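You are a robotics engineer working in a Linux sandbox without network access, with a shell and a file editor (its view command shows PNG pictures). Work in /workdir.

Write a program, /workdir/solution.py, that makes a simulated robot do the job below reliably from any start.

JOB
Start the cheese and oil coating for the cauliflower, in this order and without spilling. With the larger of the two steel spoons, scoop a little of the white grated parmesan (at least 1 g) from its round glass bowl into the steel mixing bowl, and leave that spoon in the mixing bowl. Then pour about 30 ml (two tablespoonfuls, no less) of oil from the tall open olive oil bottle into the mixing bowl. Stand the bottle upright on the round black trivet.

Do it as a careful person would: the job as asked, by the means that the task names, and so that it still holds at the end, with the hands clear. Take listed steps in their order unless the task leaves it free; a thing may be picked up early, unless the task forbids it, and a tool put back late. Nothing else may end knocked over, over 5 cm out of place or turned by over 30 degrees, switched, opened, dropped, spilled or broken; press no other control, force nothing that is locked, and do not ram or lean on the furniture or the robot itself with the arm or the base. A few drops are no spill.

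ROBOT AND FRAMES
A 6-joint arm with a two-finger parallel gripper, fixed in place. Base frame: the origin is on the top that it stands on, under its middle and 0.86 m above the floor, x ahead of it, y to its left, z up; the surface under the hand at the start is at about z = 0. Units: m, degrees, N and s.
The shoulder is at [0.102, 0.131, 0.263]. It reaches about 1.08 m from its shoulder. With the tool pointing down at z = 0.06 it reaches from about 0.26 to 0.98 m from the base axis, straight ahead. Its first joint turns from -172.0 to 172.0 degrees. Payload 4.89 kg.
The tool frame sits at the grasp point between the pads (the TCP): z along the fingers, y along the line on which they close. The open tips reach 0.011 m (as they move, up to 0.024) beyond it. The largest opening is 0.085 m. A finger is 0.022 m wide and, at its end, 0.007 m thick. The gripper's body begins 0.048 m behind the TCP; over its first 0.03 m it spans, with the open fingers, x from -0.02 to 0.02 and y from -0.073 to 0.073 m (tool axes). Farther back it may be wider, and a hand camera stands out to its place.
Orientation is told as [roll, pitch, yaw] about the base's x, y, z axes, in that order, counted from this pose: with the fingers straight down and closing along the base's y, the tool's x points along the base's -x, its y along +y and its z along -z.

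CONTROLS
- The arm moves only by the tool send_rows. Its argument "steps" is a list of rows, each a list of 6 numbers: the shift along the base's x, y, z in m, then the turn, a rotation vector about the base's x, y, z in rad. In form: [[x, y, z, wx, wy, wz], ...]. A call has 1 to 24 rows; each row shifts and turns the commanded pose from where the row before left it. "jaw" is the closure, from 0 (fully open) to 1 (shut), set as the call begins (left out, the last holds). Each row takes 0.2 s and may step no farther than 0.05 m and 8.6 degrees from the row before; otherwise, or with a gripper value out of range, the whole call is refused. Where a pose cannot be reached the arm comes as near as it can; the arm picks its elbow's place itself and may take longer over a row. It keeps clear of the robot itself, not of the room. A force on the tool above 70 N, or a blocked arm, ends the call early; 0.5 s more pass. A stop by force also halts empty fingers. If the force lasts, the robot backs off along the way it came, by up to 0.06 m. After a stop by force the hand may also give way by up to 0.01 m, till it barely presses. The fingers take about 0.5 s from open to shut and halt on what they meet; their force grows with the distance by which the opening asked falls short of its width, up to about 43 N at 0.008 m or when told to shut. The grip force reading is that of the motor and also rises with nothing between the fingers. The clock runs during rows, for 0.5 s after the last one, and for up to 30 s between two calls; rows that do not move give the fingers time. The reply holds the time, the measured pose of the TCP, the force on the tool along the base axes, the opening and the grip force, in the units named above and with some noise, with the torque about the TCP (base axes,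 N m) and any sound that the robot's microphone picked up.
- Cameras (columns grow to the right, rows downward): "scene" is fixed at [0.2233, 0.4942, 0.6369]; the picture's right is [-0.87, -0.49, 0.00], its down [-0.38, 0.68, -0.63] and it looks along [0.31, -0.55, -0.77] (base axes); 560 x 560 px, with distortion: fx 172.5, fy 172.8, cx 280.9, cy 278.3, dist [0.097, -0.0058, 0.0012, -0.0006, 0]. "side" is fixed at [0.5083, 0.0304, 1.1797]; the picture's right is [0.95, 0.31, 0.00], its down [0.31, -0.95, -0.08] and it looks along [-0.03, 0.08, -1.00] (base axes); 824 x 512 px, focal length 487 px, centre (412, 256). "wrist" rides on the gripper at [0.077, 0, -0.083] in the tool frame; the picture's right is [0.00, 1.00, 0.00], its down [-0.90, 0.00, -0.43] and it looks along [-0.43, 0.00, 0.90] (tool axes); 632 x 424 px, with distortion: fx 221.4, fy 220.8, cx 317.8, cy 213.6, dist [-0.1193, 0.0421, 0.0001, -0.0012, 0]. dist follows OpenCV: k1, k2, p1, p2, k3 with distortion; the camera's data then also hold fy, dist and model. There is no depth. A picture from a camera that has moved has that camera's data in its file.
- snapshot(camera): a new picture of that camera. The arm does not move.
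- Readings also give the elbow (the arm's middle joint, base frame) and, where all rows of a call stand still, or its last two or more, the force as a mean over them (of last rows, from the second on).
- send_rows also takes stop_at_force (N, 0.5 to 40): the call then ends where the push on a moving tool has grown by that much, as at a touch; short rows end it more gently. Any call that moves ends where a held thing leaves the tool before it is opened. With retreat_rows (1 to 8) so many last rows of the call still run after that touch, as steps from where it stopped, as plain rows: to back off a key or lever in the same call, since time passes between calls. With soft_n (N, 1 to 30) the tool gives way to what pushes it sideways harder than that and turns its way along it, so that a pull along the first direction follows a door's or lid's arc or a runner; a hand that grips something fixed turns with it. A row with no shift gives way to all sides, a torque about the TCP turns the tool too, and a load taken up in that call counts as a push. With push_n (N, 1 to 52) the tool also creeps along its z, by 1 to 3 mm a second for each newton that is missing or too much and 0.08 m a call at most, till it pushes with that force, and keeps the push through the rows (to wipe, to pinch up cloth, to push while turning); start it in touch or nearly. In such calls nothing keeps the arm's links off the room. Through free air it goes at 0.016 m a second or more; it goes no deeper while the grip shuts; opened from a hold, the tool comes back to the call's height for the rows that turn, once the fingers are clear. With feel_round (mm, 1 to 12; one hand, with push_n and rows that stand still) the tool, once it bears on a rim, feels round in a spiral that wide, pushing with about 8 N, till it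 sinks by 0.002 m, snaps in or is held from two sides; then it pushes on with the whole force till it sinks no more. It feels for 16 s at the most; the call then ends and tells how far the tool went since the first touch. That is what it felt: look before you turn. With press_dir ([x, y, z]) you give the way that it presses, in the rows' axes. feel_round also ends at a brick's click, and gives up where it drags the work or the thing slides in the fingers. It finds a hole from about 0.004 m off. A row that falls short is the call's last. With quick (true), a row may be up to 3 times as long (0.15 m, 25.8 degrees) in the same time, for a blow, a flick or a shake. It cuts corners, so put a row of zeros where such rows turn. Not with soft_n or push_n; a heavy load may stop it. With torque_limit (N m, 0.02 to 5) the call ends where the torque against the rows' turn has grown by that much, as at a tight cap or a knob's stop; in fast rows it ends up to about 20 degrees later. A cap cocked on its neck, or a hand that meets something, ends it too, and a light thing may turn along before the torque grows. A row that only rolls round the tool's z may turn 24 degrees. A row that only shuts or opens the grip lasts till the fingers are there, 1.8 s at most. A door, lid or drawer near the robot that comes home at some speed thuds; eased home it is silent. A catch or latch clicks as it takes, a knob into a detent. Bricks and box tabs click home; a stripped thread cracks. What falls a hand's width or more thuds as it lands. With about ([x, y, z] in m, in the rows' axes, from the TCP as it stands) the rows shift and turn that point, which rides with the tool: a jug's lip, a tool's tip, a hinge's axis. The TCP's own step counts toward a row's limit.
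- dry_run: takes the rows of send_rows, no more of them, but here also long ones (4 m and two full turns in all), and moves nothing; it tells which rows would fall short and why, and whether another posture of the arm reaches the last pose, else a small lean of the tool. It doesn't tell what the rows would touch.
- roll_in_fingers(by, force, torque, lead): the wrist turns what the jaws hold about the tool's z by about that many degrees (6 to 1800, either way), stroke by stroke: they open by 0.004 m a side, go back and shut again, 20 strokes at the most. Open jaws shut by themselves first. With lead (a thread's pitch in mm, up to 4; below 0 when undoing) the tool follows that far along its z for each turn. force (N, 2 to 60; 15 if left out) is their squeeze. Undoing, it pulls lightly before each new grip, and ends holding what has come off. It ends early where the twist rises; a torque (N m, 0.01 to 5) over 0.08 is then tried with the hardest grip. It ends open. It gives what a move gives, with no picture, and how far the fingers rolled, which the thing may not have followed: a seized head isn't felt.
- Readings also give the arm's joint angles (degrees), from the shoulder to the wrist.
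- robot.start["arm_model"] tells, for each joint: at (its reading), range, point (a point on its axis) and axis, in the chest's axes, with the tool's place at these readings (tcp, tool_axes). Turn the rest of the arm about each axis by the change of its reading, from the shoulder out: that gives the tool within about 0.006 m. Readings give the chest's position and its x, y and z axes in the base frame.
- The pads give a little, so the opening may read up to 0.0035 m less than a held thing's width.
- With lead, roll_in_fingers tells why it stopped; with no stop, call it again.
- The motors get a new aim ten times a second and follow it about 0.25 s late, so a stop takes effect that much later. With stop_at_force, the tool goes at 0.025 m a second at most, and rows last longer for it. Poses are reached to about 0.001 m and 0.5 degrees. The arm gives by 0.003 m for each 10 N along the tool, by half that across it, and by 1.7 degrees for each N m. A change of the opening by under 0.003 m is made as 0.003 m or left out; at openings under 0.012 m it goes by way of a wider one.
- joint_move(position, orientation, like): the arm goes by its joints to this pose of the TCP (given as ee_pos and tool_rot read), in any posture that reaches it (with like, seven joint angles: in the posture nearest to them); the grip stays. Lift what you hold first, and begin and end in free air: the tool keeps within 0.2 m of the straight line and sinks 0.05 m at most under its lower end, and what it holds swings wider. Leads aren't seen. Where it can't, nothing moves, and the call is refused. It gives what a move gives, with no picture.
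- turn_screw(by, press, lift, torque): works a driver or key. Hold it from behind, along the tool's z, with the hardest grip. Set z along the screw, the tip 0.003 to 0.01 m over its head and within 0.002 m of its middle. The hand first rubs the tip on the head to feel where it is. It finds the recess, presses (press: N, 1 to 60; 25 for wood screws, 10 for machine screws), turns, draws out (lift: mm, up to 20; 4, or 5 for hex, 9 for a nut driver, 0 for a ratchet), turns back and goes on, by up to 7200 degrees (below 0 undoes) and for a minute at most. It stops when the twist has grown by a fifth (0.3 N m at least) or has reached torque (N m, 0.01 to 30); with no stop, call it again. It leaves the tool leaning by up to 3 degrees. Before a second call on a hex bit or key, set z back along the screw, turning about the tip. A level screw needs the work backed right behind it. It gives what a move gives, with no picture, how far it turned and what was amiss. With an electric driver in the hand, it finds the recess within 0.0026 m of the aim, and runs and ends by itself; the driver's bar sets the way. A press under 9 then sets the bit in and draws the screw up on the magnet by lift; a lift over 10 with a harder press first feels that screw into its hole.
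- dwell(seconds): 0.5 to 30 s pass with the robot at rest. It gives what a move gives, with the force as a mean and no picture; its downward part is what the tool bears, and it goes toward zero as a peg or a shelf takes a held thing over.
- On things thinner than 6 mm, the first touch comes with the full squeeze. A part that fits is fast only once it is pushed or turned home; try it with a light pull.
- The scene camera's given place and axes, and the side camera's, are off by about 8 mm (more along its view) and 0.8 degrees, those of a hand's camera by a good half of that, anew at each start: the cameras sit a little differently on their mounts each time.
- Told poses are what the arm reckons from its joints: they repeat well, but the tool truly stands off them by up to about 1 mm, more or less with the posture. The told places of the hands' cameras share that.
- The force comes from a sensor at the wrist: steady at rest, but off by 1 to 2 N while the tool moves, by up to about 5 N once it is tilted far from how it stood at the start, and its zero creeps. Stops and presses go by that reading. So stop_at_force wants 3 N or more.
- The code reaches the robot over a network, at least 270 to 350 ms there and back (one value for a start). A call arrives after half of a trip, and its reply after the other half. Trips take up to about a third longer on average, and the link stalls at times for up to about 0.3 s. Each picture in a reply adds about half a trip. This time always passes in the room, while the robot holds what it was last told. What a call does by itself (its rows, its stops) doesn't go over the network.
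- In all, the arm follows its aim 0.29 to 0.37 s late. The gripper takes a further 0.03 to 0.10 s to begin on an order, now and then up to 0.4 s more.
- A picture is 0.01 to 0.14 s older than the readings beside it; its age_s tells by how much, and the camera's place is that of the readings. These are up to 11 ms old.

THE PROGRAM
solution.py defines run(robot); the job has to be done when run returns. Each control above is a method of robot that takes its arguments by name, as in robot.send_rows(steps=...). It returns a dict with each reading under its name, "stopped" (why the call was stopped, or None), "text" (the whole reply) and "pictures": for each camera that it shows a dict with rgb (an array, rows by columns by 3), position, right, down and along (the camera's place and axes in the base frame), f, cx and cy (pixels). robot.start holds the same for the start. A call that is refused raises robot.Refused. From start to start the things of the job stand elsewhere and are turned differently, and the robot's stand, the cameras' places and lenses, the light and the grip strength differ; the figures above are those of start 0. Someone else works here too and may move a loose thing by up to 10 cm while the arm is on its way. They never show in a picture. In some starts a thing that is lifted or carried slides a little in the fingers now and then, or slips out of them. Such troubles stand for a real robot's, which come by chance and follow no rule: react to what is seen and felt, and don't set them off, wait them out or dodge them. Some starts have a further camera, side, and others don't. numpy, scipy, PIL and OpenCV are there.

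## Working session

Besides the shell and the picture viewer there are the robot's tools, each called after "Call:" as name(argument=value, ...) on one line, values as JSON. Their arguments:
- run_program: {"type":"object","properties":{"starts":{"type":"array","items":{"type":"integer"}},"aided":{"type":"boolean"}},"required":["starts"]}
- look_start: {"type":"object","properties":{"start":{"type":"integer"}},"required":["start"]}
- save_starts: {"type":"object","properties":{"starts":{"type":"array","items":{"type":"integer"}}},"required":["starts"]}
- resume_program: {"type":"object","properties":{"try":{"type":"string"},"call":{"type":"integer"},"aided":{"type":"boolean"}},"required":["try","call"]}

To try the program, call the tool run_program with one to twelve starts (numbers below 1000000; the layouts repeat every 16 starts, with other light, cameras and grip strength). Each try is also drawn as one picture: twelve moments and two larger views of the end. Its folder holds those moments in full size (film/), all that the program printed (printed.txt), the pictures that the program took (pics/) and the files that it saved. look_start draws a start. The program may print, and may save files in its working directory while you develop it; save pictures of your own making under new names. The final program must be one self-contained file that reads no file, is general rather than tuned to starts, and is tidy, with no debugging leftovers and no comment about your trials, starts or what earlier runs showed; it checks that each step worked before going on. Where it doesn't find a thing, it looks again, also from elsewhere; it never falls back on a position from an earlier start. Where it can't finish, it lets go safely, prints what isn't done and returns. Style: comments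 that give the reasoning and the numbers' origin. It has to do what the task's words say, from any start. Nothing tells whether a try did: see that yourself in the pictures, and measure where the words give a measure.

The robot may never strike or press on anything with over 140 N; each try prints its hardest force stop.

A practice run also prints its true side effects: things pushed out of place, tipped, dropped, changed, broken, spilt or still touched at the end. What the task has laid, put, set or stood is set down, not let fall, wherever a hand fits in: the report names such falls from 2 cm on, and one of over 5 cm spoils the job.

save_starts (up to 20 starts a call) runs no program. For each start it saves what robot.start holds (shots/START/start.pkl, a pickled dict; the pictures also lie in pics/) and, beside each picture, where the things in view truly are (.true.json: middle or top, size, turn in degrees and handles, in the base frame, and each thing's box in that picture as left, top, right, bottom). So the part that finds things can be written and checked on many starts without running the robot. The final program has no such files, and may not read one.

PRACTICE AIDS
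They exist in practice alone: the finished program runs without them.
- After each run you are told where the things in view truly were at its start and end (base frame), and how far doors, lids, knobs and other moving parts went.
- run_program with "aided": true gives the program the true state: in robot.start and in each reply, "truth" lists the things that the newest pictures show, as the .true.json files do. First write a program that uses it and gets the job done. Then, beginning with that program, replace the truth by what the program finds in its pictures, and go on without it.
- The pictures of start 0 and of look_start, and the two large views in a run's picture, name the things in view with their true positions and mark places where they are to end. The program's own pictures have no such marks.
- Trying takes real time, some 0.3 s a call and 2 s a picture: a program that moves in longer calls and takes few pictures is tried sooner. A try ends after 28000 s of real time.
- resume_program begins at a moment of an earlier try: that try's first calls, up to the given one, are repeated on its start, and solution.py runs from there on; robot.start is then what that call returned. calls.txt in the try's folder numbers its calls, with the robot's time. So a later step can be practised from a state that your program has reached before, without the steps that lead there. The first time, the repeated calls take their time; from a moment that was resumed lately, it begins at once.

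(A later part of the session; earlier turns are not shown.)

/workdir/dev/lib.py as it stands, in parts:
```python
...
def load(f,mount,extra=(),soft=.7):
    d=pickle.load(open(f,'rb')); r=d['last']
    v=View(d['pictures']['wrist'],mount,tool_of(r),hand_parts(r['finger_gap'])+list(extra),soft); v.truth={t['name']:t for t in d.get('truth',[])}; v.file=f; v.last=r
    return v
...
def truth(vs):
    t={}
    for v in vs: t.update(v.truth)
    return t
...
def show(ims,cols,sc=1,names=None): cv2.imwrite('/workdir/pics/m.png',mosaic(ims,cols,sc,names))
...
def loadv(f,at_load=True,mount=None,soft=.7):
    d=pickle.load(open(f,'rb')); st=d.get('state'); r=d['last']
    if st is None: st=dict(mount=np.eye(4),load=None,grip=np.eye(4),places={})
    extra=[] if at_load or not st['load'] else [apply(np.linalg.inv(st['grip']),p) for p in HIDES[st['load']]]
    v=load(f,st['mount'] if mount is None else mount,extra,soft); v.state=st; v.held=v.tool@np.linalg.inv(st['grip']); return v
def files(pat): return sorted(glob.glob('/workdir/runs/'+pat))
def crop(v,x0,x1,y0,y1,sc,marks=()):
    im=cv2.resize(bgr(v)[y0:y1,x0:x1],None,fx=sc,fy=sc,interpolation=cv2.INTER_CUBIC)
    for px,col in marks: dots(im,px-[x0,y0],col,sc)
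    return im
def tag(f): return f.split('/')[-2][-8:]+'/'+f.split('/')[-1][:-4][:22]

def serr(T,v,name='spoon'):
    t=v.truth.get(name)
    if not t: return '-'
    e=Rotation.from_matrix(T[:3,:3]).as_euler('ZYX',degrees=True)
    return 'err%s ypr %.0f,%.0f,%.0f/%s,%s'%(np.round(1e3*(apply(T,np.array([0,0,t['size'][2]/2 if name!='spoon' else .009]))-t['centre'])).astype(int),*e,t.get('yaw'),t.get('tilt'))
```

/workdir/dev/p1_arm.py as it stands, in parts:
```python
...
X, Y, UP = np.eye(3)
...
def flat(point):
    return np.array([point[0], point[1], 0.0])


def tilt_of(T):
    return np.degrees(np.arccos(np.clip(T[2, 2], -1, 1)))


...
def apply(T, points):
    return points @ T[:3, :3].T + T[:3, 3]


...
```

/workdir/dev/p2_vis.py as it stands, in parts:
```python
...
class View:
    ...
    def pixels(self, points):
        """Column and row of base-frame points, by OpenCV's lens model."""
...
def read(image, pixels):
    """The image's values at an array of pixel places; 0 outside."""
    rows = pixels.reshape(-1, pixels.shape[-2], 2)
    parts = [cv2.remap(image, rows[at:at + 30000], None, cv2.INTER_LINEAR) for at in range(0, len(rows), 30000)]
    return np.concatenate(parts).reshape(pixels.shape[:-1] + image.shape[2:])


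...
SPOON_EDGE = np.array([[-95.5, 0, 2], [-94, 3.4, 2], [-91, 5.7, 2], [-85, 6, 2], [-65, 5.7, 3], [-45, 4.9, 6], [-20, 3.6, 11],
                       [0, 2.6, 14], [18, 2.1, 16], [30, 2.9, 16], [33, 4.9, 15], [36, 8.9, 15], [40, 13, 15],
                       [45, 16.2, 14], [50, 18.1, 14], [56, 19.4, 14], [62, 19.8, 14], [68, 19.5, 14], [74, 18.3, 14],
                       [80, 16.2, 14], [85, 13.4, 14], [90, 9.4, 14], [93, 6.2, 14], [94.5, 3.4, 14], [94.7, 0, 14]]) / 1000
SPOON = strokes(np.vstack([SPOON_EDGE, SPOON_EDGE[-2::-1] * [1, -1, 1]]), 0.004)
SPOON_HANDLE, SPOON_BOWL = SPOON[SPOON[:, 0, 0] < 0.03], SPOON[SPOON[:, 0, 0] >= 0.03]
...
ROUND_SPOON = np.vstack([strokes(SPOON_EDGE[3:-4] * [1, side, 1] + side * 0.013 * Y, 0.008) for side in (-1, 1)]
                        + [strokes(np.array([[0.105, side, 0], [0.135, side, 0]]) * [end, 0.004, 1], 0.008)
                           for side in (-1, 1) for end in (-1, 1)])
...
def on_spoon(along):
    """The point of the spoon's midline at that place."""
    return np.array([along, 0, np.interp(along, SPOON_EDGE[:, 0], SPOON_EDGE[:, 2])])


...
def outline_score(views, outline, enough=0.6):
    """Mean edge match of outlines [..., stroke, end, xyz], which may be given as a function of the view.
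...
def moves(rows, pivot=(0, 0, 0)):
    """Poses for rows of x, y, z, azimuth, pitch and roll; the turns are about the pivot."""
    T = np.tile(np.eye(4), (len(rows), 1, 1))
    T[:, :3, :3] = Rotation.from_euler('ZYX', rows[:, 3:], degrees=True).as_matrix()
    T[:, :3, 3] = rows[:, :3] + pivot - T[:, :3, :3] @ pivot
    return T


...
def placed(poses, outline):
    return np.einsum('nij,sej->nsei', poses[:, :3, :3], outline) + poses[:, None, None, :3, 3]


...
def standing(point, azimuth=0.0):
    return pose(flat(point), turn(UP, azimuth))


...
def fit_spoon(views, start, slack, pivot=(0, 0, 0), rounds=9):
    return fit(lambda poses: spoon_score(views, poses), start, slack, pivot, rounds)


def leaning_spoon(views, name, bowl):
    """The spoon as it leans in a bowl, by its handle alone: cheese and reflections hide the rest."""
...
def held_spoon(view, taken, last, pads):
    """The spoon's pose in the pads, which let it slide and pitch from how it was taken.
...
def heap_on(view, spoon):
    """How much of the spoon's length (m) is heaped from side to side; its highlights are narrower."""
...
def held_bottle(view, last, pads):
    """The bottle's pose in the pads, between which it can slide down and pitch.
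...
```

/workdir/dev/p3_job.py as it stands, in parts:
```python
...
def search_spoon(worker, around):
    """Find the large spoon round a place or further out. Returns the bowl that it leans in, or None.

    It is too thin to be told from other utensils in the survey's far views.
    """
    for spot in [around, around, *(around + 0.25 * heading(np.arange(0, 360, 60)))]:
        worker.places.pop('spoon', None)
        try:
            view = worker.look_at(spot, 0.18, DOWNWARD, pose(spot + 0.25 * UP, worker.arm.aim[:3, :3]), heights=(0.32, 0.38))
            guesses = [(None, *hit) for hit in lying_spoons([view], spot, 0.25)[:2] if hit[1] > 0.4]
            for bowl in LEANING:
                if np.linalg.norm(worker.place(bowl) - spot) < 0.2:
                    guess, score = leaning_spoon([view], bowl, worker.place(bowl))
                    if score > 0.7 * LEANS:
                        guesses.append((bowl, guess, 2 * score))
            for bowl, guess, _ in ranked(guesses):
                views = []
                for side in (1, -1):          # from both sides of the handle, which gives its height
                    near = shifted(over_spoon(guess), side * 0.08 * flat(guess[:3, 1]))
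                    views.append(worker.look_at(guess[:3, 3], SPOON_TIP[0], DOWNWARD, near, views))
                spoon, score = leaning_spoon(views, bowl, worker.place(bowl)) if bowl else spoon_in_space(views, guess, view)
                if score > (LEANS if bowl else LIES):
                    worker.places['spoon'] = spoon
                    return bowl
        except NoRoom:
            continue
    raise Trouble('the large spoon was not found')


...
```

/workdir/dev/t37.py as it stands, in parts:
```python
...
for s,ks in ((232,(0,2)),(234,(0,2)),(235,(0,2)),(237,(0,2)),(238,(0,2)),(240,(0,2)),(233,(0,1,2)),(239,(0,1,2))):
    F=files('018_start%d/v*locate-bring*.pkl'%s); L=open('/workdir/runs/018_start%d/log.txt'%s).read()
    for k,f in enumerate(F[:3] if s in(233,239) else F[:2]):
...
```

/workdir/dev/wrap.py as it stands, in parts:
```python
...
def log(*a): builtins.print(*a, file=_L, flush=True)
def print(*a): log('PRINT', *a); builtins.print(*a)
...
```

View /workdir/pics/m.png

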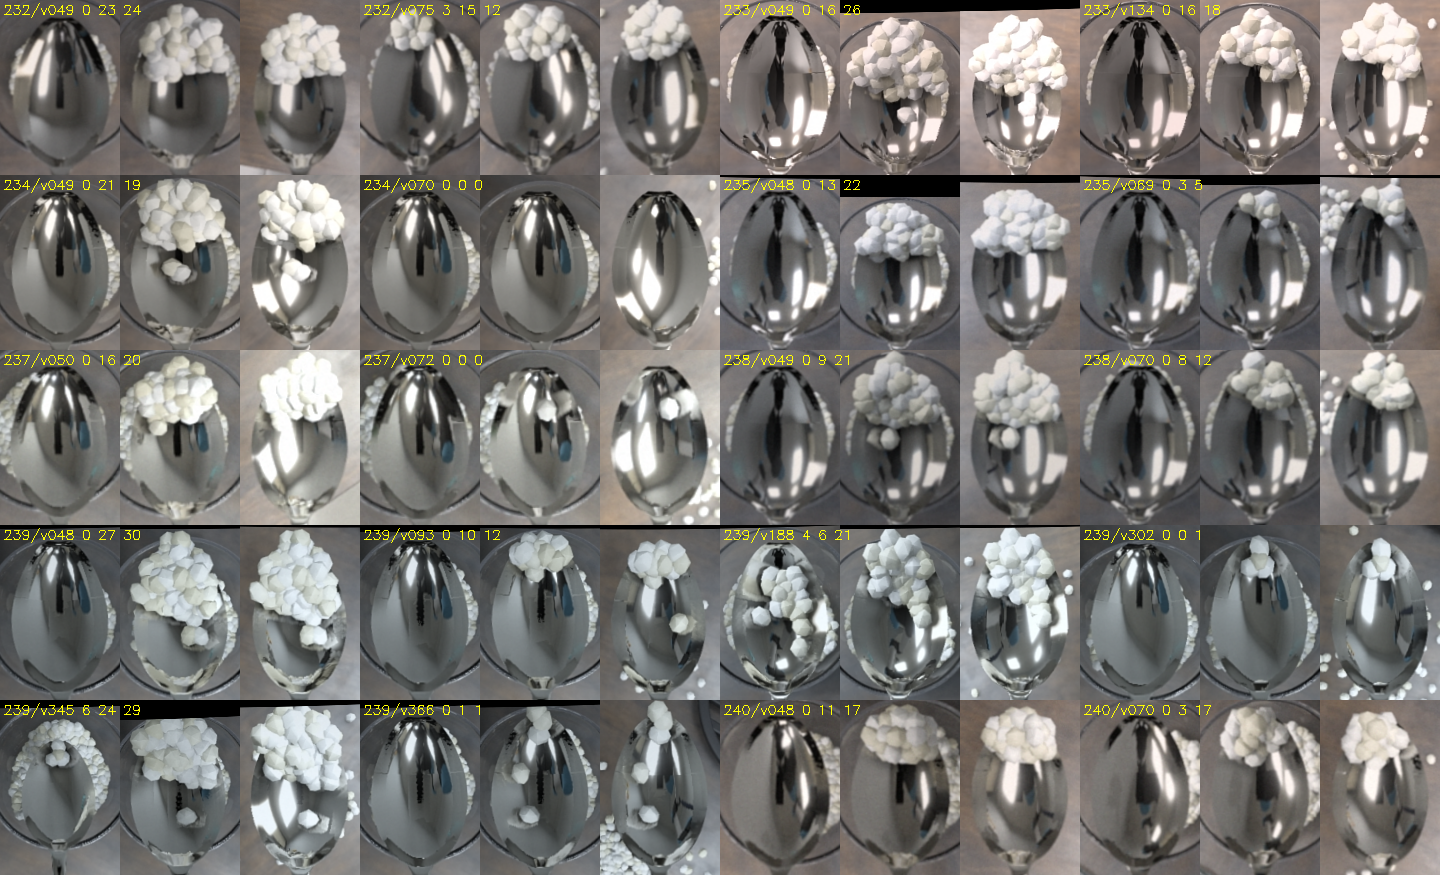

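```bash
cd /workdir/dev; cat > t41.py <<'E'
from lib import *
def heap2(view, spoon, k=1.5,pc=30):
    places = np.arange(0.04, 0.094, 0.001)
    halves = np.minimum(0.75 * np.interp(places, *SPOON_EDGE.T[:2]), 0.013)
    points = np.array([on_spoon(along) + 0.003 * UP + np.linspace(-half, half, 15)[:, None] * Y for along, half in zip(places, halves)])
    bright = read(view.rgb, view.pixels(apply(spoon, points))).min(-1)
    steel = np.percentile(bright[:20], pc)
    return np.sum((bright > k * steel).mean(1) > 0.75), steel, np.percentile(bright[-12:],50)
C='/tmp/hs.pkl'
if not os.path.exists(C):
  R=[]
  for f in files('01[78]_start*/v*scoop*.pkl')+files('01[78]_start*/v*leave_in*.pkl'):
    v=loadv(f,soft=1.2)
    if v.state['load']!='spoon': continue
    T,sc=held_spoon(v,v.held,v.held,on_spoon(-.012)); R.append((f,T,sc))
  pickle.dump(R,open(C,'wb'))
R=pickle.load(open(C,'rb'))
def rect(v,T):
    g=np.stack(np.meshgrid(np.arange(.03,.1,.0008),np.arange(-.024,.024,.0008),indexing='ij'),-1)
    P=np.concatenate([g,np.full(g.shape[:2]+(1,),.016)],-1)[::-1,::-1]
    return read(v.rgb,v.pixels(apply(T,P)))[:,:,::-1].astype(np.uint8).copy()
o=[]
for f,T,sc in R:
    v=loadv(f); h,st,ch=heap2(v,T); o.append((h,int(1e3*heap_on(v,T)),st,ch,rect(v,T)))
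o.sort(key=lambda x:x[0]); print(len(o), sum(x[0]==0 and x[1]==0 for x in o))
o=[x for x in o if x[0] or x[1]]+[x for x in o if x[0]==0 and x[1]==0][::3]
show([x[4] for x in o],22,1,['%d/%d'%x[:2] for x in o])
E
python3 t41.py
```

```text
138 47
```

View /workdir/pics/m.png

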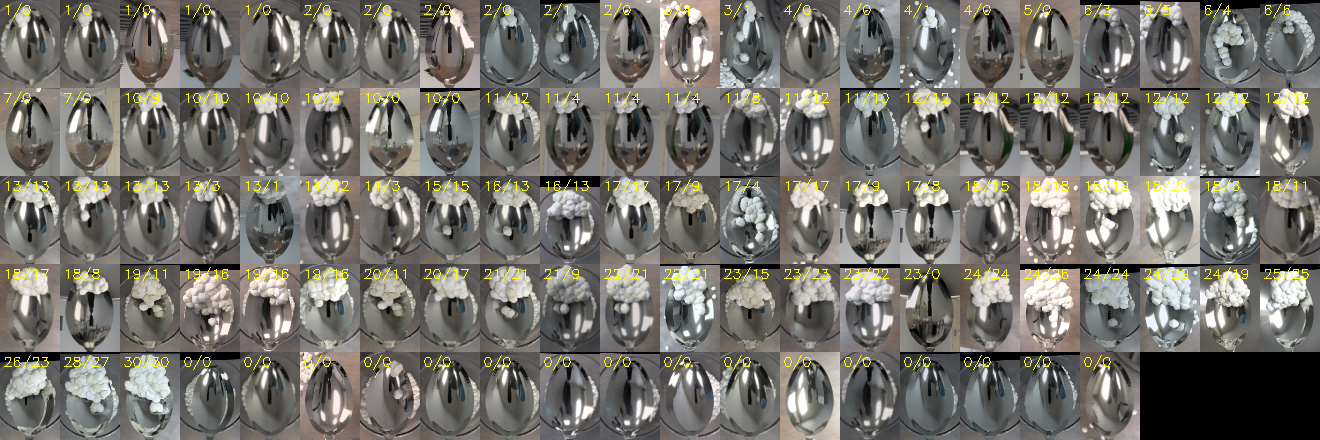

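```bash
cd /workdir/dev; cat > t42.py <<'E'
from lib import *
import re
# all (pair of) close looks that were followed by spoon_in_space
cases=[]
for d in sorted(glob.glob('/workdir/runs/01[4-8]_start*')):
    if not os.path.exists(d+'/log.txt'): continue
    L=open(d+'/log.txt').read().split('\n')
    snaps=[]
    for l in L:
        m=re.match(r"#(\d+) snap \['search_spoon",l)
        if m: snaps.append(int(m.group(1)))
        if ('spoon_in_space' in l or 'leaning_spoon' in l) and len(snaps)>=3:
            fs=[glob.glob(d+'/v%03d_*'%n)[0] for n in snaps[-2:]]
            if cases and cases[-1][0]==fs: continue
            cases.append((fs,l.strip()))
pickle.dump(cases,open('/tmp/cases.pkl','wb'))
for fs,l in cases:
    v=loadv(fs[1]); t=v.truth.get('spoon')
    if t and t['tilt']>5: print(tag(fs[0]),t['tilt'],t['centre'],re.sub(r' +',' ',l)[:110])
print(len(cases))
E
python3 t42.py
```

```text
start214/v038_search_spoon-add_ 14 [0.602, 0.008, 0.009] spoon_in_space 0.38 [ 0.6 0.01 -0.004] err=[ 0 0 -4] yaw -133/-133.0 pitch,roll 0,-14/14 cpu 1.3
start214/v040_search_spoon-add_ 15 [0.227, 0.383, 0.041] leaning_spoon 0.43 [0.239 0.395 0.034] err=[10 10 2] yaw -137/-138.0 pitch,roll 18,0/15 cpu 0.6
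start216/v023_search_spoon-add_ 17 [0.467, 0.262, 0.043] leaning_spoon 0.62 [0.467 0.26 0.039] err=[1 0 5] yaw 62/62.0 pitch,roll 14,1/17 cpu 0.7
start217/v023_search_spoon-add_ 18 [0.669, 0.04, 0.042] leaning_spoon 0.51 [0.671 0.044 0.033] err=[0 2 0] yaw -137/-137.0 pitch,roll 15,0/18 cpu 0.7
start218/v023_search_spoon-add_ 38 [0.17, -0.298, 0.059] leaning_spoon 0.37 [ 0.167 -0.298 0.058] err=[3 3 5] yaw 27/31.0 pitch,roll 42,1/38 cpu 0.7
start219/v023_search_spoon-add_ 15 [0.705, 0.004, 0.042] leaning_spoon 0.49 [0.706 0.006 0.033] err=[0 0 0] yaw -140/-140.0 pitch,roll 15,0/15 cpu 0.7
start226/v060_search_spoon-add_ 14 [0.535, -0.626, 0.009] spoon_in_space 0.43 [ 0.534 -0.627 0. ] err=[-1 -1 0] yaw -6/-7.0 pitch,roll 0,0/14 cpu 1.4
start227/v057_search_spoon-add_ 14 [0.81, 0.252, 0.009] spoon_in_space 0.39 [0.808 0.253 0.006] err=[0 0 5] yaw -97/-97.0 pitch,roll 6,-11/14 cpu 1.5
start227/v060_search_spoon-add_ 14 [0.501, 0.248, 0.009] leaning_spoon 0.23 [0.42 0.333 0.043] err=[-79 88 42] yaw 42/170.0 pitch,roll 24,-0/14 cpu 0.6
start227/v086_search_spoon-add_ 14 [0.501, 0.248, 0.009] spoon_in_space 0.26 [0.503 0.248 0. ] err=[2 0 0] yaw 172/170.0 pitch,roll 0,0/14 cpu 1.5
start227/v092_search_spoon-add_ 14 [0.501, 0.248, 0.009] spoon_in_space 0.09 [0.856 0.321 0.011] err=[354 75 11] yaw -97/170.0 pitch,roll -7,4/14 cpu 1.6
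start227/v095_search_spoon-add_ 14 [0.501, 0.248, 0.009] leaning_spoon 0.17 [0.412 0.411 0.041] err=[-87 163 40] yaw 2/170.0 pitch,roll 15,-0/14 cpu 0.6
start227/v102_search_spoon-add_ 14 [0.501, 0.248, 0.009] spoon_in_space 0.27 [ 0.499 0.25 -0.017] err=[ -1 1 -18] yaw 171/170.0 pitch,roll -11,-8/14 cpu 1.5
start227/v108_search_spoon-add_ 14 [0.501, 0.248, 0.009] spoon_in_space 0.15 [ 0.492 0.557 -0.01 ] err=[ -9 309 -10] yaw 173/170.0 pitch,roll -1,4/14 cpu 1.5
start227/v117_search_spoon-add_ 14 [0.501, 0.248, 0.009] spoon_in_space 0.12 [0.855 0.311 0.013] err=[352 66 12] yaw 66/170.0 pitch,roll 16,-16/14 cpu 1.5
start227/v123_search_spoon-add_ 14 [0.501, 0.248, 0.009] spoon_in_space 0.12 [0.53 0.553 0.006] err=[ 25 305 5] yaw 168/170.0 pitch,roll 23,-7/14 cpu 1.6
start227/v132_search_spoon-add_ 14 [0.501, 0.248, 0.009] spoon_in_space 0.27 [ 0.502 0.25 -0.004] err=[ 0 0 -5] yaw 170/170.0 pitch,roll 1,-14/14 cpu 1.5
start227/v138_search_spoon-add_ 14 [0.501, 0.248, 0.009] spoon_in_space 0.13 [0.61 0.219 0. ] err=[109 -29 0] yaw 178/170.0 pitch,roll 0,0/14 cpu 1.4
start227/v141_search_spoon-add_ 14 [0.501, 0.248, 0.009] leaning_spoon 0.25 [0.412 0.39 0.04 ] err=[-85 143 39] yaw 16/170.0 pitch,roll 26,-1/14 cpu 0.6
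start227/v148_search_spoon-add_ 14 [0.501, 0.248, 0.009] leaning_spoon 0.17 [0.578 0.422 0.042] err=[ 75 173 42] yaw -146/170.0 pitch,roll 13,-0/14 cpu 0.9
start227/v158_search_spoon-add_ 14 [0.501, 0.248, 0.009] spoon_in_space 0.28 [0.502 0.248 0. ] err=[1 0 0] yaw 172/170.0 pitch,roll 0,0/14 cpu 1.5
start227/v161_search_spoon-add_ 14 [0.501, 0.248, 0.009] leaning_spoon 0.45 [0.582 0.448 0.052] err=[ 79 197 51] yaw -127/170.0 pitch,roll 23,2/14 cpu 0.6
start227/v178_search_spoon-add_ 14 [0.501, 0.248, 0.009] leaning_spoon 0.17 [0.416 0.441 0.049] err=[-82 191 48] yaw -24/170.0 pitch,roll 24,-1/14 cpu 0.9
start227/v184_search_spoon-add_ 14 [0.501, 0.248, 0.009] spoon_in_space 0.25 [ 0.496 0.253 -0.017] err=[ -6 3 -17] yaw 169/170.0 pitch,roll 1,-13/14 cpu 1.4
start227/v190_search_spoon-add_ 14 [0.501, 0.248, 0.009] spoon_in_space 0.14 [0.827 0.209 0. ] err=[326 -39 0] yaw 92/170.0 pitch,roll 0,0/14 cpu 1.4
start227/v193_search_spoon-add_ 14 [0.501, 0.248, 0.009] leaning_spoon 0.17 [0.437 0.335 0.042] err=[-62 90 41] yaw 50/170.0 pitch,roll 24,0/14 cpu 0.6
start227/v199_search_spoon-add_ 14 [0.501, 0.248, 0.009] spoon_in_space 0.28 [ 0.502 0.249 -0.002] err=[ 0 0 -2] yaw 171/170.0 pitch,roll -0,-8/14 cpu 1.4
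start227/v202_search_spoon-add_ 14 [0.501, 0.248, 0.009] leaning_spoon 0.24 [0.408 0.426 0.047] err=[-91 177 46] yaw -14/170.0 pitch,roll 17,-0/14 cpu 0.6
start227/v219_search_spoon-add_ 14 [0.501, 0.248, 0.009] spoon_in_space 0.22 [ 0.502 0.256 -0.001] err=[ 1 4 -2] yaw 166/170.0 pitch,roll -1,-22/14 cpu 1.4
start227/v226_search_spoon-add_ 14 [0.501, 0.248, 0.009] leaning_spoon 0.13 [0.409 0.428 0.052] err=[-90 179 52] yaw -40/170.0 pitch,roll 15,-1/14 cpu 0.9
start227/v233_search_spoon-add_ 14 [0.501, 0.248, 0.009] spoon_in_space 0.16 [ 0.495 0.558 -0.005] err=[ -7 311 -5] yaw 176/170.0 pitch,roll 3,1/14 cpu 1.5
start227/v236_search_spoon-add_ 14 [0.501, 0.248, 0.009] leaning_spoon 0.23 [0.411 0.427 0.045] err=[-87 178 44] yaw -11/170.0 pitch,roll 20,1/14 cpu 0.6
start227/v242_search_spoon-add_ 14 [0.501, 0.248, 0.009] spoon_in_space 0.24 [ 0.495 0.254 -0.007] err=[-7 3 -7] yaw 169/170.0 pitch,roll 7,-22/14 cpu 1.4
start227/v248_search_spoon-add_ 14 [0.501, 0.248, 0.009] spoon_in_space 0.16 [0.496 0.555 0. ] err=[ -5 307 0] yaw 173/170.0 pitch,roll 0,0/14 cpu 1.3
start227/v257_search_spoon-add_ 14 [0.501, 0.248, 0.009] spoon_in_space 0.12 [0.859 0.315 0. ] err=[358 67 0] yaw 70/170.0 pitch,roll 0,0/14 cpu 1.4
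start227/v263_search_spoon-add_ 14 [0.501, 0.248, 0.009] spoon_in_space 0.14 [ 0.523 0.562 -0.004] err=[ 24 311 -5] yaw 175/170.0 pitch,roll -13,-17/14 cpu 1.4
start227/v266_search_spoon-add_ 14 [0.501, 0.248, 0.009] leaning_spoon 0.24 [0.41 0.441 0.049] err=[-89 192 49] yaw -17/170.0 pitch,roll 13,-0/14 cpu 0.6
start227/v272_search_spoon-add_ 14 [0.501, 0.248, 0.009] spoon_in_space 0.08 [0.737 0.716 0.002] err=[237 472 1] yaw -125/170.0 pitch,roll -31,9/14 cpu 1.5
start227/v278_search_spoon-add_ 14 [0.501, 0.248, 0.009] spoon_in_space 0.15 [ 0.492 0.556 -0.006] err=[ -9 307 -6] yaw 173/170.0 pitch,roll 1,-5/14 cpu 1.4
start227/v281_search_spoon-add_ 14 [0.501, 0.248, 0.009] leaning_spoon 0.21 [0.572 0.343 0.051] err=[69 95 51] yaw 165/170.0 pitch,roll 10,1/14 cpu 0.6
start227/v288_search_spoon-add_ 14 [0.501, 0.248, 0.009] spoon_in_space 0.18 [ 0.109 0.628 -0.001] err=[-393 381 -1] yaw -10/170.0 pitch,roll -8,-3/14 cpu 1.5
start227/v295_search_spoon-add_ 14 [0.501, 0.248, 0.009] spoon_in_space 0.17 [ 0.475 0.699 -0.007] err=[-23 453 -7] yaw -130/170.0 pitch,roll -21,-6/14 cpu 1.4
start227/v304_search_spoon-add_ 14 [0.501, 0.248, 0.009] spoon_in_space 0.09 [0.339 0.459 0.046] err=[-165 209 46] yaw -125/170.0 pitch,roll 22,11/14 cpu 1.5
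start227/v310_search_spoon-add_ 14 [0.501, 0.248, 0.009] spoon_in_space 0.10 [0.346 0.468 0.051] err=[-154 218 51] yaw -121/170.0 pitch,roll 7,-11/14 cpu 1.4
start227/v316_search_spoon-add_ 14 [0.501, 0.248, 0.009] leaning_spoon 0.09 [0.645 0.041 0.066] err=[ 144 -213 63] yaw -90/170.0 pitch,roll 43,1/14 cpu 0.6
start227/v322_search_spoon-add_ 14 [0.501, 0.248, 0.009] spoon_in_space 0.09 [0.548 0.342 0.019] err=[47 97 18] yaw -4/170.0 pitch,roll 3,-22/14 cpu 1.4
start228/v115_search_spoon-add_ 15 [0.225, 0.288, 0.042] leaning_spoon 0.51 [0.226 0.286 0.029] err=[-1 1 -5] yaw 119/119.0 pitch,roll 18,1/15 cpu 0.6
start228/v143_search_spoon-add_ 15 [0.225, 0.288, 0.042] leaning_spoon 0.39 [0.226 0.284 0.038] err=[-1 -1 4] yaw 117/119.0 pitch,roll 26,1/15 cpu 1.0
start229/v031_search_spoon-add_ 20 [0.226, 0.285, 0.043] leaning_spoon 0.64 [0.238 0.266 0.039] err=[ 10 -15 4] yaw 121/121.0 pitch,roll 25,-1/20 cpu 0.6
start229/v066_search_spoon-add_ 20 [0.226, 0.285, 0.043] leaning_spoon 0.52 [0.229 0.283 0.034] err=[1 0 0] yaw 121/121.0 pitch,roll 19,-0/20 cpu 0.9
start230/v031_search_spoon-add_ 39 [0.347, -0.145, 0.061] leaning_spoon 0.62 [ 0.338 -0.158 0.072] err=[-5 -8 17] yaw 56/55.0 pitch,roll 43,3/39 cpu 0.7
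start230/v087_search_spoon-add_ 39 [0.347, -0.145, 0.061] leaning_spoon 0.43 [ 0.345 -0.149 0.054] err=[1 1 0] yaw 56/55.0 pitch,roll 39,-1/39 cpu 1.0
start231/v031_search_spoon-add_ 15 [0.703, 0.004, 0.042] leaning_spoon 0.41 [0.704 0.008 0.031] err=[-1 2 -2] yaw -141/-140.0 pitch,roll 14,-1/15 cpu 0.6
start231/v059_search_spoon-add_ 15 [0.703, 0.004, 0.042] leaning_spoon 0.25 [0.711 0.011 0.04 ] err=[6 6 6] yaw -140/-140.0 pitch,roll 12,-0/15 cpu 0.9
start231/v066_search_spoon-add_ 15 [0.703, 0.004, 0.042] spoon_in_space 0.14 [ 0.764 0.218 -0.018] err=[ 64 217 -51] yaw 56/-140.0 pitch,roll 24,7/15 cpu 1.4
start231/v074_search_spoon-add_ 15 [0.703, 0.004, 0.042] spoon_in_space 0.14 [ 0.828 0.236 -0.001] err=[125 232 -34] yaw -54/-140.0 pitch,roll -1,-0/15 cpu 1.5
start231/v077_search_spoon-add_ 15 [0.703, 0.004, 0.042] leaning_spoon 0.45 [0.711 0.008 0.032] err=[ 4 1 -3] yaw -139/-140.0 pitch,roll 36,-0/15 cpu 0.6
start231/v084_search_spoon-add_ 15 [0.703, 0.004, 0.042] leaning_spoon 0.27 [0.704 0.004 0.034] err=[-1 -1 1] yaw -140/-140.0 pitch,roll 17,1/15 cpu 0.9
start231/v090_search_spoon-add_ 15 [0.703, 0.004, 0.042] spoon_in_space 0.15 [ 0.595 -0.222 0. ] err=[-108 -226 -33] yaw -56/-140.0 pitch,roll 0,0/15 cpu 1.6
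start231/v099_search_spoon-add_ 15 [0.703, 0.004, 0.042] spoon_in_space 0.18 [0.78 0.076 0. ] err=[ 77 72 -33] yaw 130/-140.0 pitch,roll 0,0/15 cpu 1.5
start231/v112_search_spoon-add_ 15 [0.703, 0.004, 0.042] spoon_in_space 0.19 [ 0.565 0.403 -0.01 ] err=[-137 400 -43] yaw -58/-140.0 pitch,roll -2,-14/15 cpu 1.4
start231/v115_search_spoon-add_ 15 [0.703, 0.004, 0.042] leaning_spoon 0.20 [0.621 0.061 0.046] err=[-81 54 12] yaw -78/-140.0 pitch,roll 22,1/15 cpu 0.6
start231/v121_search_spoon-add_ 15 [0.703, 0.004, 0.042] spoon_in_space 0.08 [0.786 0.215 0. ] err=[ 83 215 -34] yaw -120/-140.0 pitch,roll -26,12/15 cpu 1.4
start231/v124_search_spoon-add_ 15 [0.703, 0.004, 0.042] leaning_spoon 0.49 [0.697 0. 0.033] err=[-8 -6 -1] yaw -142/-140.0 pitch,roll 20,-0/15 cpu 0.6
start231/v133_search_spoon-add_ 15 [0.703, 0.004, 0.042] leaning_spoon 0.26 [0.713 0.016 0.031] err=[ 8 10 -2] yaw -141/-140.0 pitch,roll 19,2/15 cpu 0.9
start231/v140_search_spoon-add_ 15 [0.703, 0.004, 0.042] spoon_in_space 0.08 [ 0.479 -0.219 0. ] err=[-224 -223 -33] yaw 12/-140.0 pitch,roll 0,0/15 cpu 1.4
start231/v146_search_spoon-add_ 15 [0.703, 0.004, 0.042] spoon_in_space 0.17 [ 0.798 0.044 -0.008] err=[ 97 45 -43] yaw 135/-140.0 pitch,roll 19,36/15 cpu 1.4
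start233/v173_search_spoon-add_ 14 [0.647, -0.488, 0.009] spoon_in_space 0.10 [ 0.553 -0.325 0.015] err=[-93 163 15] yaw 58/-64.0 pitch,roll 3,6/14 cpu 1.3
start233/v179_search_spoon-add_ 14 [0.647, -0.488, 0.009] spoon_in_space 0.17 [ 0.822 -0.347 0.015] err=[172 139 14] yaw 33/-64.0 pitch,roll -27,-2/14 cpu 1.3
start233/v188_search_spoon-add_ 14 [0.647, -0.488, 0.009] spoon_in_space 0.13 [ 0.838 -0.466 0.027] err=[190 24 27] yaw 121/-64.0 pitch,roll 13,-1/14 cpu 1.3
start233/v197_search_spoon-add_ 14 [0.647, -0.488, 0.009] spoon_in_space 0.28 [ 0.647 -0.486 0. ] err=[0 2 0] yaw -64/-64.0 pitch,roll 0,0/14 cpu 1.4
start233/v227_search_spoon-add_ 14 [0.648, -0.492, 0.009] spoon_in_space 0.32 [ 0.644 -0.492 0.001] err=[-1 1 1] yaw -64/-64.0 pitch,roll 2,-14/14 cpu 1.3
start233/v265_search_spoon-add_ 11 [0.696, -0.343, 0.022] spoon_in_space 0.30 [ 0.695 -0.344 0. ] err=[ -1 -1 -13] yaw 49/50.0 pitch,roll 0,0/11 cpu 1.4
start233/v286_search_spoon-add_ 14 [0.7, -0.346, 0.009] spoon_in_space 0.38 [ 0.702 -0.345 0. ] err=[2 1 0] yaw 55/54.0 pitch,roll 0,0/14 cpu 1.4
start233/v316_search_spoon-add_ 14 [0.703, -0.346, 0.009] spoon_in_space 0.36 [ 0.703 -0.345 0. ] err=[0 1 0] yaw 53/53.0 pitch,roll 0,0/14 cpu 1.6
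start236/v053_search_spoon-add_ 14 [0.616, -0.009, 0.009] spoon_in_space 0.37 [ 0.615 -0.012 -0.001] err=[ 0 -1 -2] yaw -31/-31.0 pitch,roll -0,-13/14 cpu 1.4
start236/v078_search_spoon-add_ 14 [0.58, -0.021, 0.009] spoon_in_space 0.39 [ 0.578 -0.023 -0.001] err=[ 0 -1 -1] yaw -54/-54.0 pitch,roll -1,-15/14 cpu 1.5
start236/v099_search_spoon-add_ 17 [0.559, 0.01, 0.009] spoon_in_space 0.43 [0.558 0.009 0. ] err=[-1 -1 0] yaw -65/-64.0 pitch,roll 0,0/17 cpu 1.4
123
```

```bash
cd /workdir/dev; cat > t43.py <<'E'
from lib import *
import re
cases=pickle.load(open('/tmp/cases.pkl','rb')); n0=0; seen=set()
for fs,l in cases:
    if 'spoon_in_space' not in l: continue
    e=np.array(re.search(r'err=\[(.*?)\]',l).group(1).split(),float)
    vs=[loadv(f) for f in fs]; t=vs[1].truth.get('spoon')
    if not t or np.abs(e[:2]).max()>10: continue
    if t['tilt']<5:
        n0+=1
        if n0%3: continue
    T0=standing(t['centre'],t['yaw']); out=[]
    for roll in (0,-14,14):
        T,sc=fit_spoon(vs,T0@moves(np.array([[0,0,0,0,0,roll]]),np.array([0,0,.009]))[0],[.002,.002,0,1.5,0,0],rounds=7); out.append(sc)
    print(tag(fs[0])[5:13],t['tilt'],np.round(out,2))
E
python3 t43.py | column -c 200
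```

```text
bash: column: command not found
Exception ignored on flushing sys.stdout:
BrokenPipeError: [Errno 32] Broken pipe
```

```bash
cd /workdir/dev; python3 t43.py | paste - - -
```

```text
210/v021 0 [0.41 0.37 0.35]	213/v035 0 [0.41 0.35 0.36]	214/v038 14 [0.32 0.38 0.35]
216/v021 0 [0.32 0.31 0.26]	219/v021 0 [0.51 0.37 0.37]	226/v060 14 [0.43 0.46 0.34]
227/v030 0 [0.33 0.33 0.28]	227/v057 14 [0.37 0.44 0.3 ]	227/v086 14 [0.26 0.25 0.23]
227/v102 14 [0.24 0.28 0.23]	227/v132 14 [0.24 0.26 0.21]	227/v158 14 [0.28 0.27 0.23]
227/v184 14 [0.29 0.3  0.26]	227/v199 14 [0.27 0.28 0.25]	227/v219 14 [0.28 0.3  0.24]
227/v242 14 [0.3  0.28 0.25]	228/v087 0 [0.38 0.33 0.34]	230/v028 0 [0.37 0.35 0.3 ]
233/v029 0 [0.39 0.36 0.29]	233/v197 14 [0.28 0.31 0.22]	233/v227 14 [0.29 0.36 0.29]
233/v265 11 [0.3  0.27 0.29]	233/v286 14 [0.38 0.41 0.34]	233/v316 14 [0.36 0.45 0.34]
234/v029 0 [0.44 0.36 0.36]	236/v053 14 [0.35 0.43 0.31]	236/v078 14 [0.37 0.44 0.33]
236/v099 17 [0.43 0.31 0.46]	237/v029 0 [0.34 0.33 0.33]	239/v073 4 [0.36 0.32 0.35]
239/v214 0 [0.39 0.32 0.35]	239/v325 4 [0.34 0.28 0.31]	
```

```bash
cd /workdir/dev; cat > t44.py <<'E'
from lib import *
sets=[('017_start231',59),('017_start231',84),('017_start231',133),('017_start228',143),('017_start229',66),('017_start230',87)]
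ims=[]
for d,n in sets:
    fs=[f for f in files(d+'/v*search_spoon*') if int(f.split('/')[-1][1:4])>=n][:2]
    vs=[loadv(f) for f in fs]; t=vs[0].truth['spoon']; name='mixing bowl' if t['tilt']>30 else 'parmesan'
    bowl=flat(vs[0].state['places'][name][:3,3])
    T,sc=leaning_spoon(vs,name,bowl)
    h,b=(outline_score(vs,placed(T[None],p))[0] for p in (SPOON_HANDLE,SPOON_BOWL)); ar=outline_score(vs,placed(T[None],ROUND_SPOON[ROUND_SPOON[:,0,0]<-.02]))[0]
    print(d,n,'%.2f h %.2f b %.2f ar %.2f'%(sc,h,b,ar),serr(T,vs[0]))
    for v in vs:
        c=v.pixels(np.array([[t['centre']]]))[0,0].astype(int); x0=int(np.clip(c[0]-110,0,412)); y0=int(np.clip(c[1]-110,0,204))
        ims.append(crop(v,x0,x0+220,y0,y0+220,1.5,[(v.pixels(apply(T,SPOON[::4,0])[None]),(0,0,255))]))
show(ims,4)
E
python3 t44.py
```

```text
017_start231 59 0.25 h 0.25 b 0.20 ar -0.09 err[6 6 6] ypr -140,12,-0/-140.0,15
017_start231 84 0.27 h 0.27 b 0.27 ar -0.05 err[-1 -1  1] ypr -140,17,1/-140.0,15
017_start231 133 0.26 h 0.26 b 0.09 ar -0.07 err[ 8 10 -2] ypr -141,19,2/-140.0,15
017_start228 143 0.39 h 0.39 b 0.16 ar -0.03 err[-1 -1  4] ypr 117,26,1/119.0,15
017_start229 66 0.52 h 0.52 b 0.12 ar -0.00 err[1 0 0] ypr 121,19,-0/121.0,20
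017_start230 87 0.43 h 0.43 b 0.26 ar -0.03 err[1 1 0] ypr 56,39,-1/55.0,39
```

View /workdir/pics/m.png

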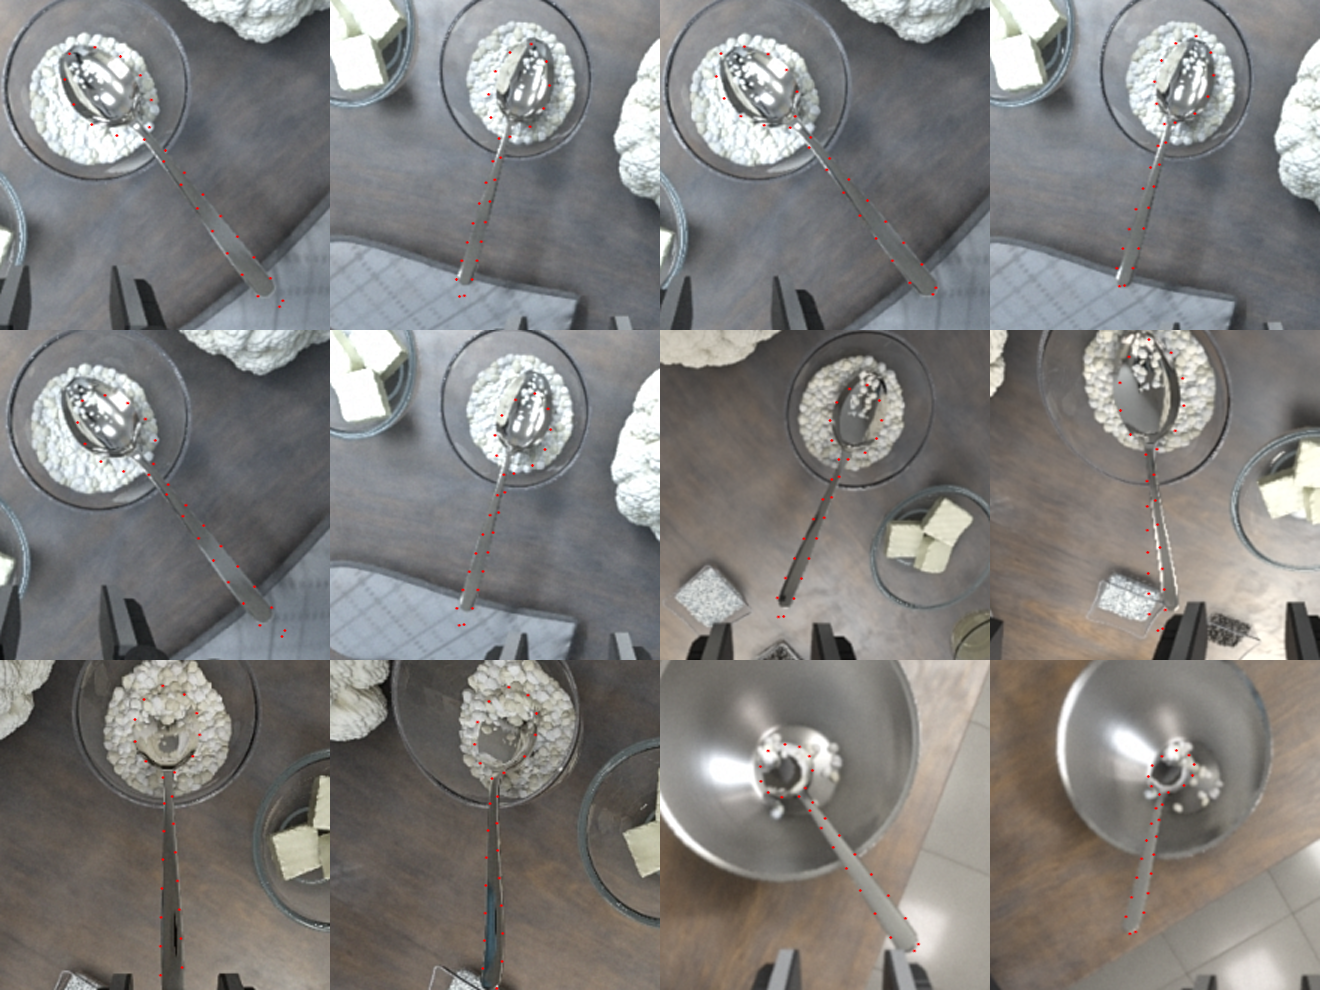

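```bash
cd /workdir/dev; cat > t45.py <<'E'
from lib import *
TRUE={220:31,221:36,222:18,223:31,224:35,225:71,241:31,242:33,243:27}
R={}
for s in TRUE:
    d=glob.glob('/workdir/runs/01[78]_start%d'%s)[0]; fs=sorted(glob.glob(d+'/v*.pkl')); up=[]
    for f in fs:
        st=pickle.load(open(f,'rb')).get('state')
        if st and st['load']=='bottle':
            v=loadv(f,soft=1.2)
            if tilt_of(v.held)<8: up.append(f)
    R[s]=up; print(s,[f.split('/')[-1][1:14] for f in up])
pickle.dump(R,open('/tmp/up.pkl','wb'))
ims=[];N=[]
for s in TRUE:
    for f in (R[s][1],R[s][-1]):
        v=loadv(f); ims.append(crop(v,165,475,0,300,.7)); N.append('%d %s'%(s,f.split('/')[-1][1:4]))
show(ims,6,1,N)
E
python3 t45.py
```

```text
220 ['048_check_bot', '050_check_bot', '082_locate-se', '083_check_bot']
221 ['048_check_bot', '050_add_oil-_', '078_check_bot', '080_check_bot', '124_locate-se', '125_check_bot']
222 ['049_check_bot', '051_check_bot', '074_locate-se', '075_check_bot']
223 ['048_check_bot', '050_check_bot', '094_locate-se', '095_check_bot']
224 ['048_check_bot', '050_check_bot', '082_locate-se', '083_check_bot']
225 ['049_check_bot', '051_check_bot', '122_locate-se', '123_check_bot']
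241 ['049_check_bot', '051_check_bot', '056_series-po', '106_series-po', '109_series-po']
242 ['049_check_bot', '051_check_bot', '056_series-po', '106_series-po', '109_series-po']
243 ['048_check_bot', '050_add_oil-_', '078_check_bot', '080_add_oil-_', '108_check_bot', '110_check_bot', '115_series-po', '165_series-po', '168_series-po']
```

View /workdir/pics/m.png

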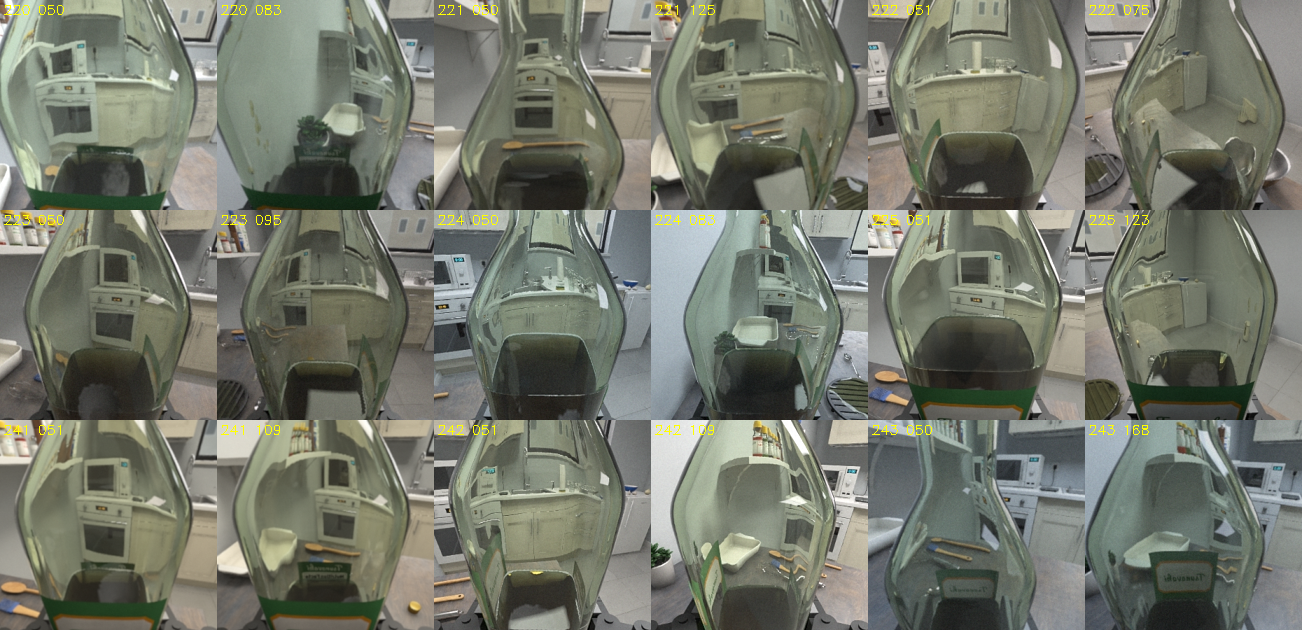

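```bash
cd /workdir/dev; cat > t46.py <<'E'
from lib import *
TRUE={220:31,221:36,222:18,223:31,224:35,225:71,241:31,242:33,243:27}
R=pickle.load(open('/tmp/up.pkl','rb'))
C='/tmp/upfit.pkl'
if not os.path.exists(C):
    F={}
    for s in TRUE:
        for f in R[s]:
            v=loadv(f,soft=1.2); F[f]=held_bottle(v,v.held,v.state['grip'][:3,3])
    pickle.dump(F,open(C,'wb'))
F=pickle.load(open(C,'rb'))
if __name__=='__main__':
  ims=[];N=[]
  for s in TRUE:
    row=[]
    for f in R[s][-4:]:
        v=loadv(f); T,sc=F[f]
        g=np.stack(np.meshgrid(np.arange(.2,.1,-.0004),np.arange(.02,-.02,-.0004),indexing='ij'),-1)
        P=np.stack([np.full(g.shape[:2],.0274),g[...,1],g[...,0]],-1)
        im=np.clip(1.6*read(v.rgb,v.pixels(apply(T,P)))[:,:,::-1],0,255).astype(np.uint8).copy()
        for z in range(0,250,25): im[z,:6]=(0,0,255)
        row.append(im)
    ims.append(np.hstack(row)); N.append('%d: %d'%(s,TRUE[s]))
  show(ims,3,1,N)
E
python3 t46.py
```

```text
(no output)
```

View /workdir/pics/m.png

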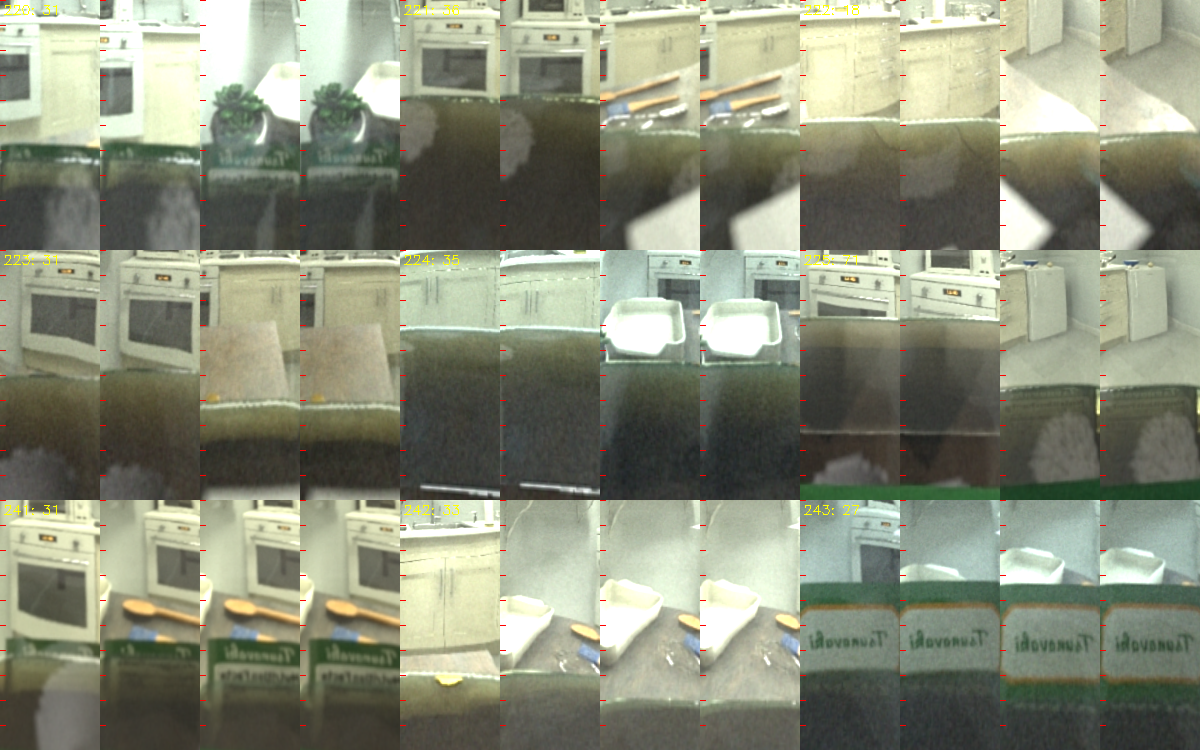

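```bash
cd /workdir/dev; grep -E "SERIES|VOLUME|PORTION|onset|track_b|oil_surf" ../runs/018_start243/log.txt | cut -c1-120 | sed -E 's/ +/ /g' | head -24; cat t39.py | head -30
```

```text
 SERIES 0 0
 SERIES 45 0
 SERIES 62 0
 SERIES 72 0
 oil_surface [0.0402 0.6738]
 VOLUME 357.9 tilt 72.07 grip [ -0.2 1.9 120.7]
onset 86.23575826168654
 SERIES 80.23575826168654 0
 SERIES 81.23575826168654 0
 SERIES 82.23575826168654 0
 SERIES 83.23575826168654 0
 oil_surface [0.0183 0.8285]
 VOLUME 358.5 tilt 83.29 grip [ -1.1 1.7 121. ]
 track_bottle 1.00 [0.774 0.472 0.136] err=[ 0 1 -1] yaw 29/109.0 pitch,roll -1,83/83 cpu 0.6
 oil_surface [0.0157 0.8785]
 VOLUME 328.9 tilt 83.32 grip [ -1.6 1.7 120.8]
 PORTION measured 29.6 expected 19.7 poured 29.6 clinging 33.1
 track_bottle 0.99 [0.774 0.472 0.136] err=[ 0 1 -1] yaw 29/108.0 pitch,roll -2,83/83 cpu 0.6
 oil_surface [0.015 0.8658]
 VOLUME 320.6 tilt 83.29 grip [ -1.7 1.7 120.9]
 PORTION measured 8.3 expected 5.0 poured 37.9 clinging 17.8
 SERIES 82.23575826168654 0
 SERIES 81.23575826168654 0
 SERIES 80.23575826168654 0
from lib import *
ims=[];N=[]
for s in (243,241):
    F=files('018_start%d/v*series*.pkl'%s)[-23:]
    for i in (0,19,3,22):
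        v=loadv(F[i]); b=v.held; marks=[(v.pixels(bottle_outline(v,b[None])[0,:,0][None]),(0,0,255))]
        t=v.truth.get('olive oil bottle'); print(s,i,serr(b,v,'olive oil bottle'),{k:t[k] for k in t if k not in('name','size','handles','box')})
        ims.append(crop(v,170,470,100,380,1.55,marks)); N.append('%d %d'%(s,i))
show(ims,4,1,N)
```

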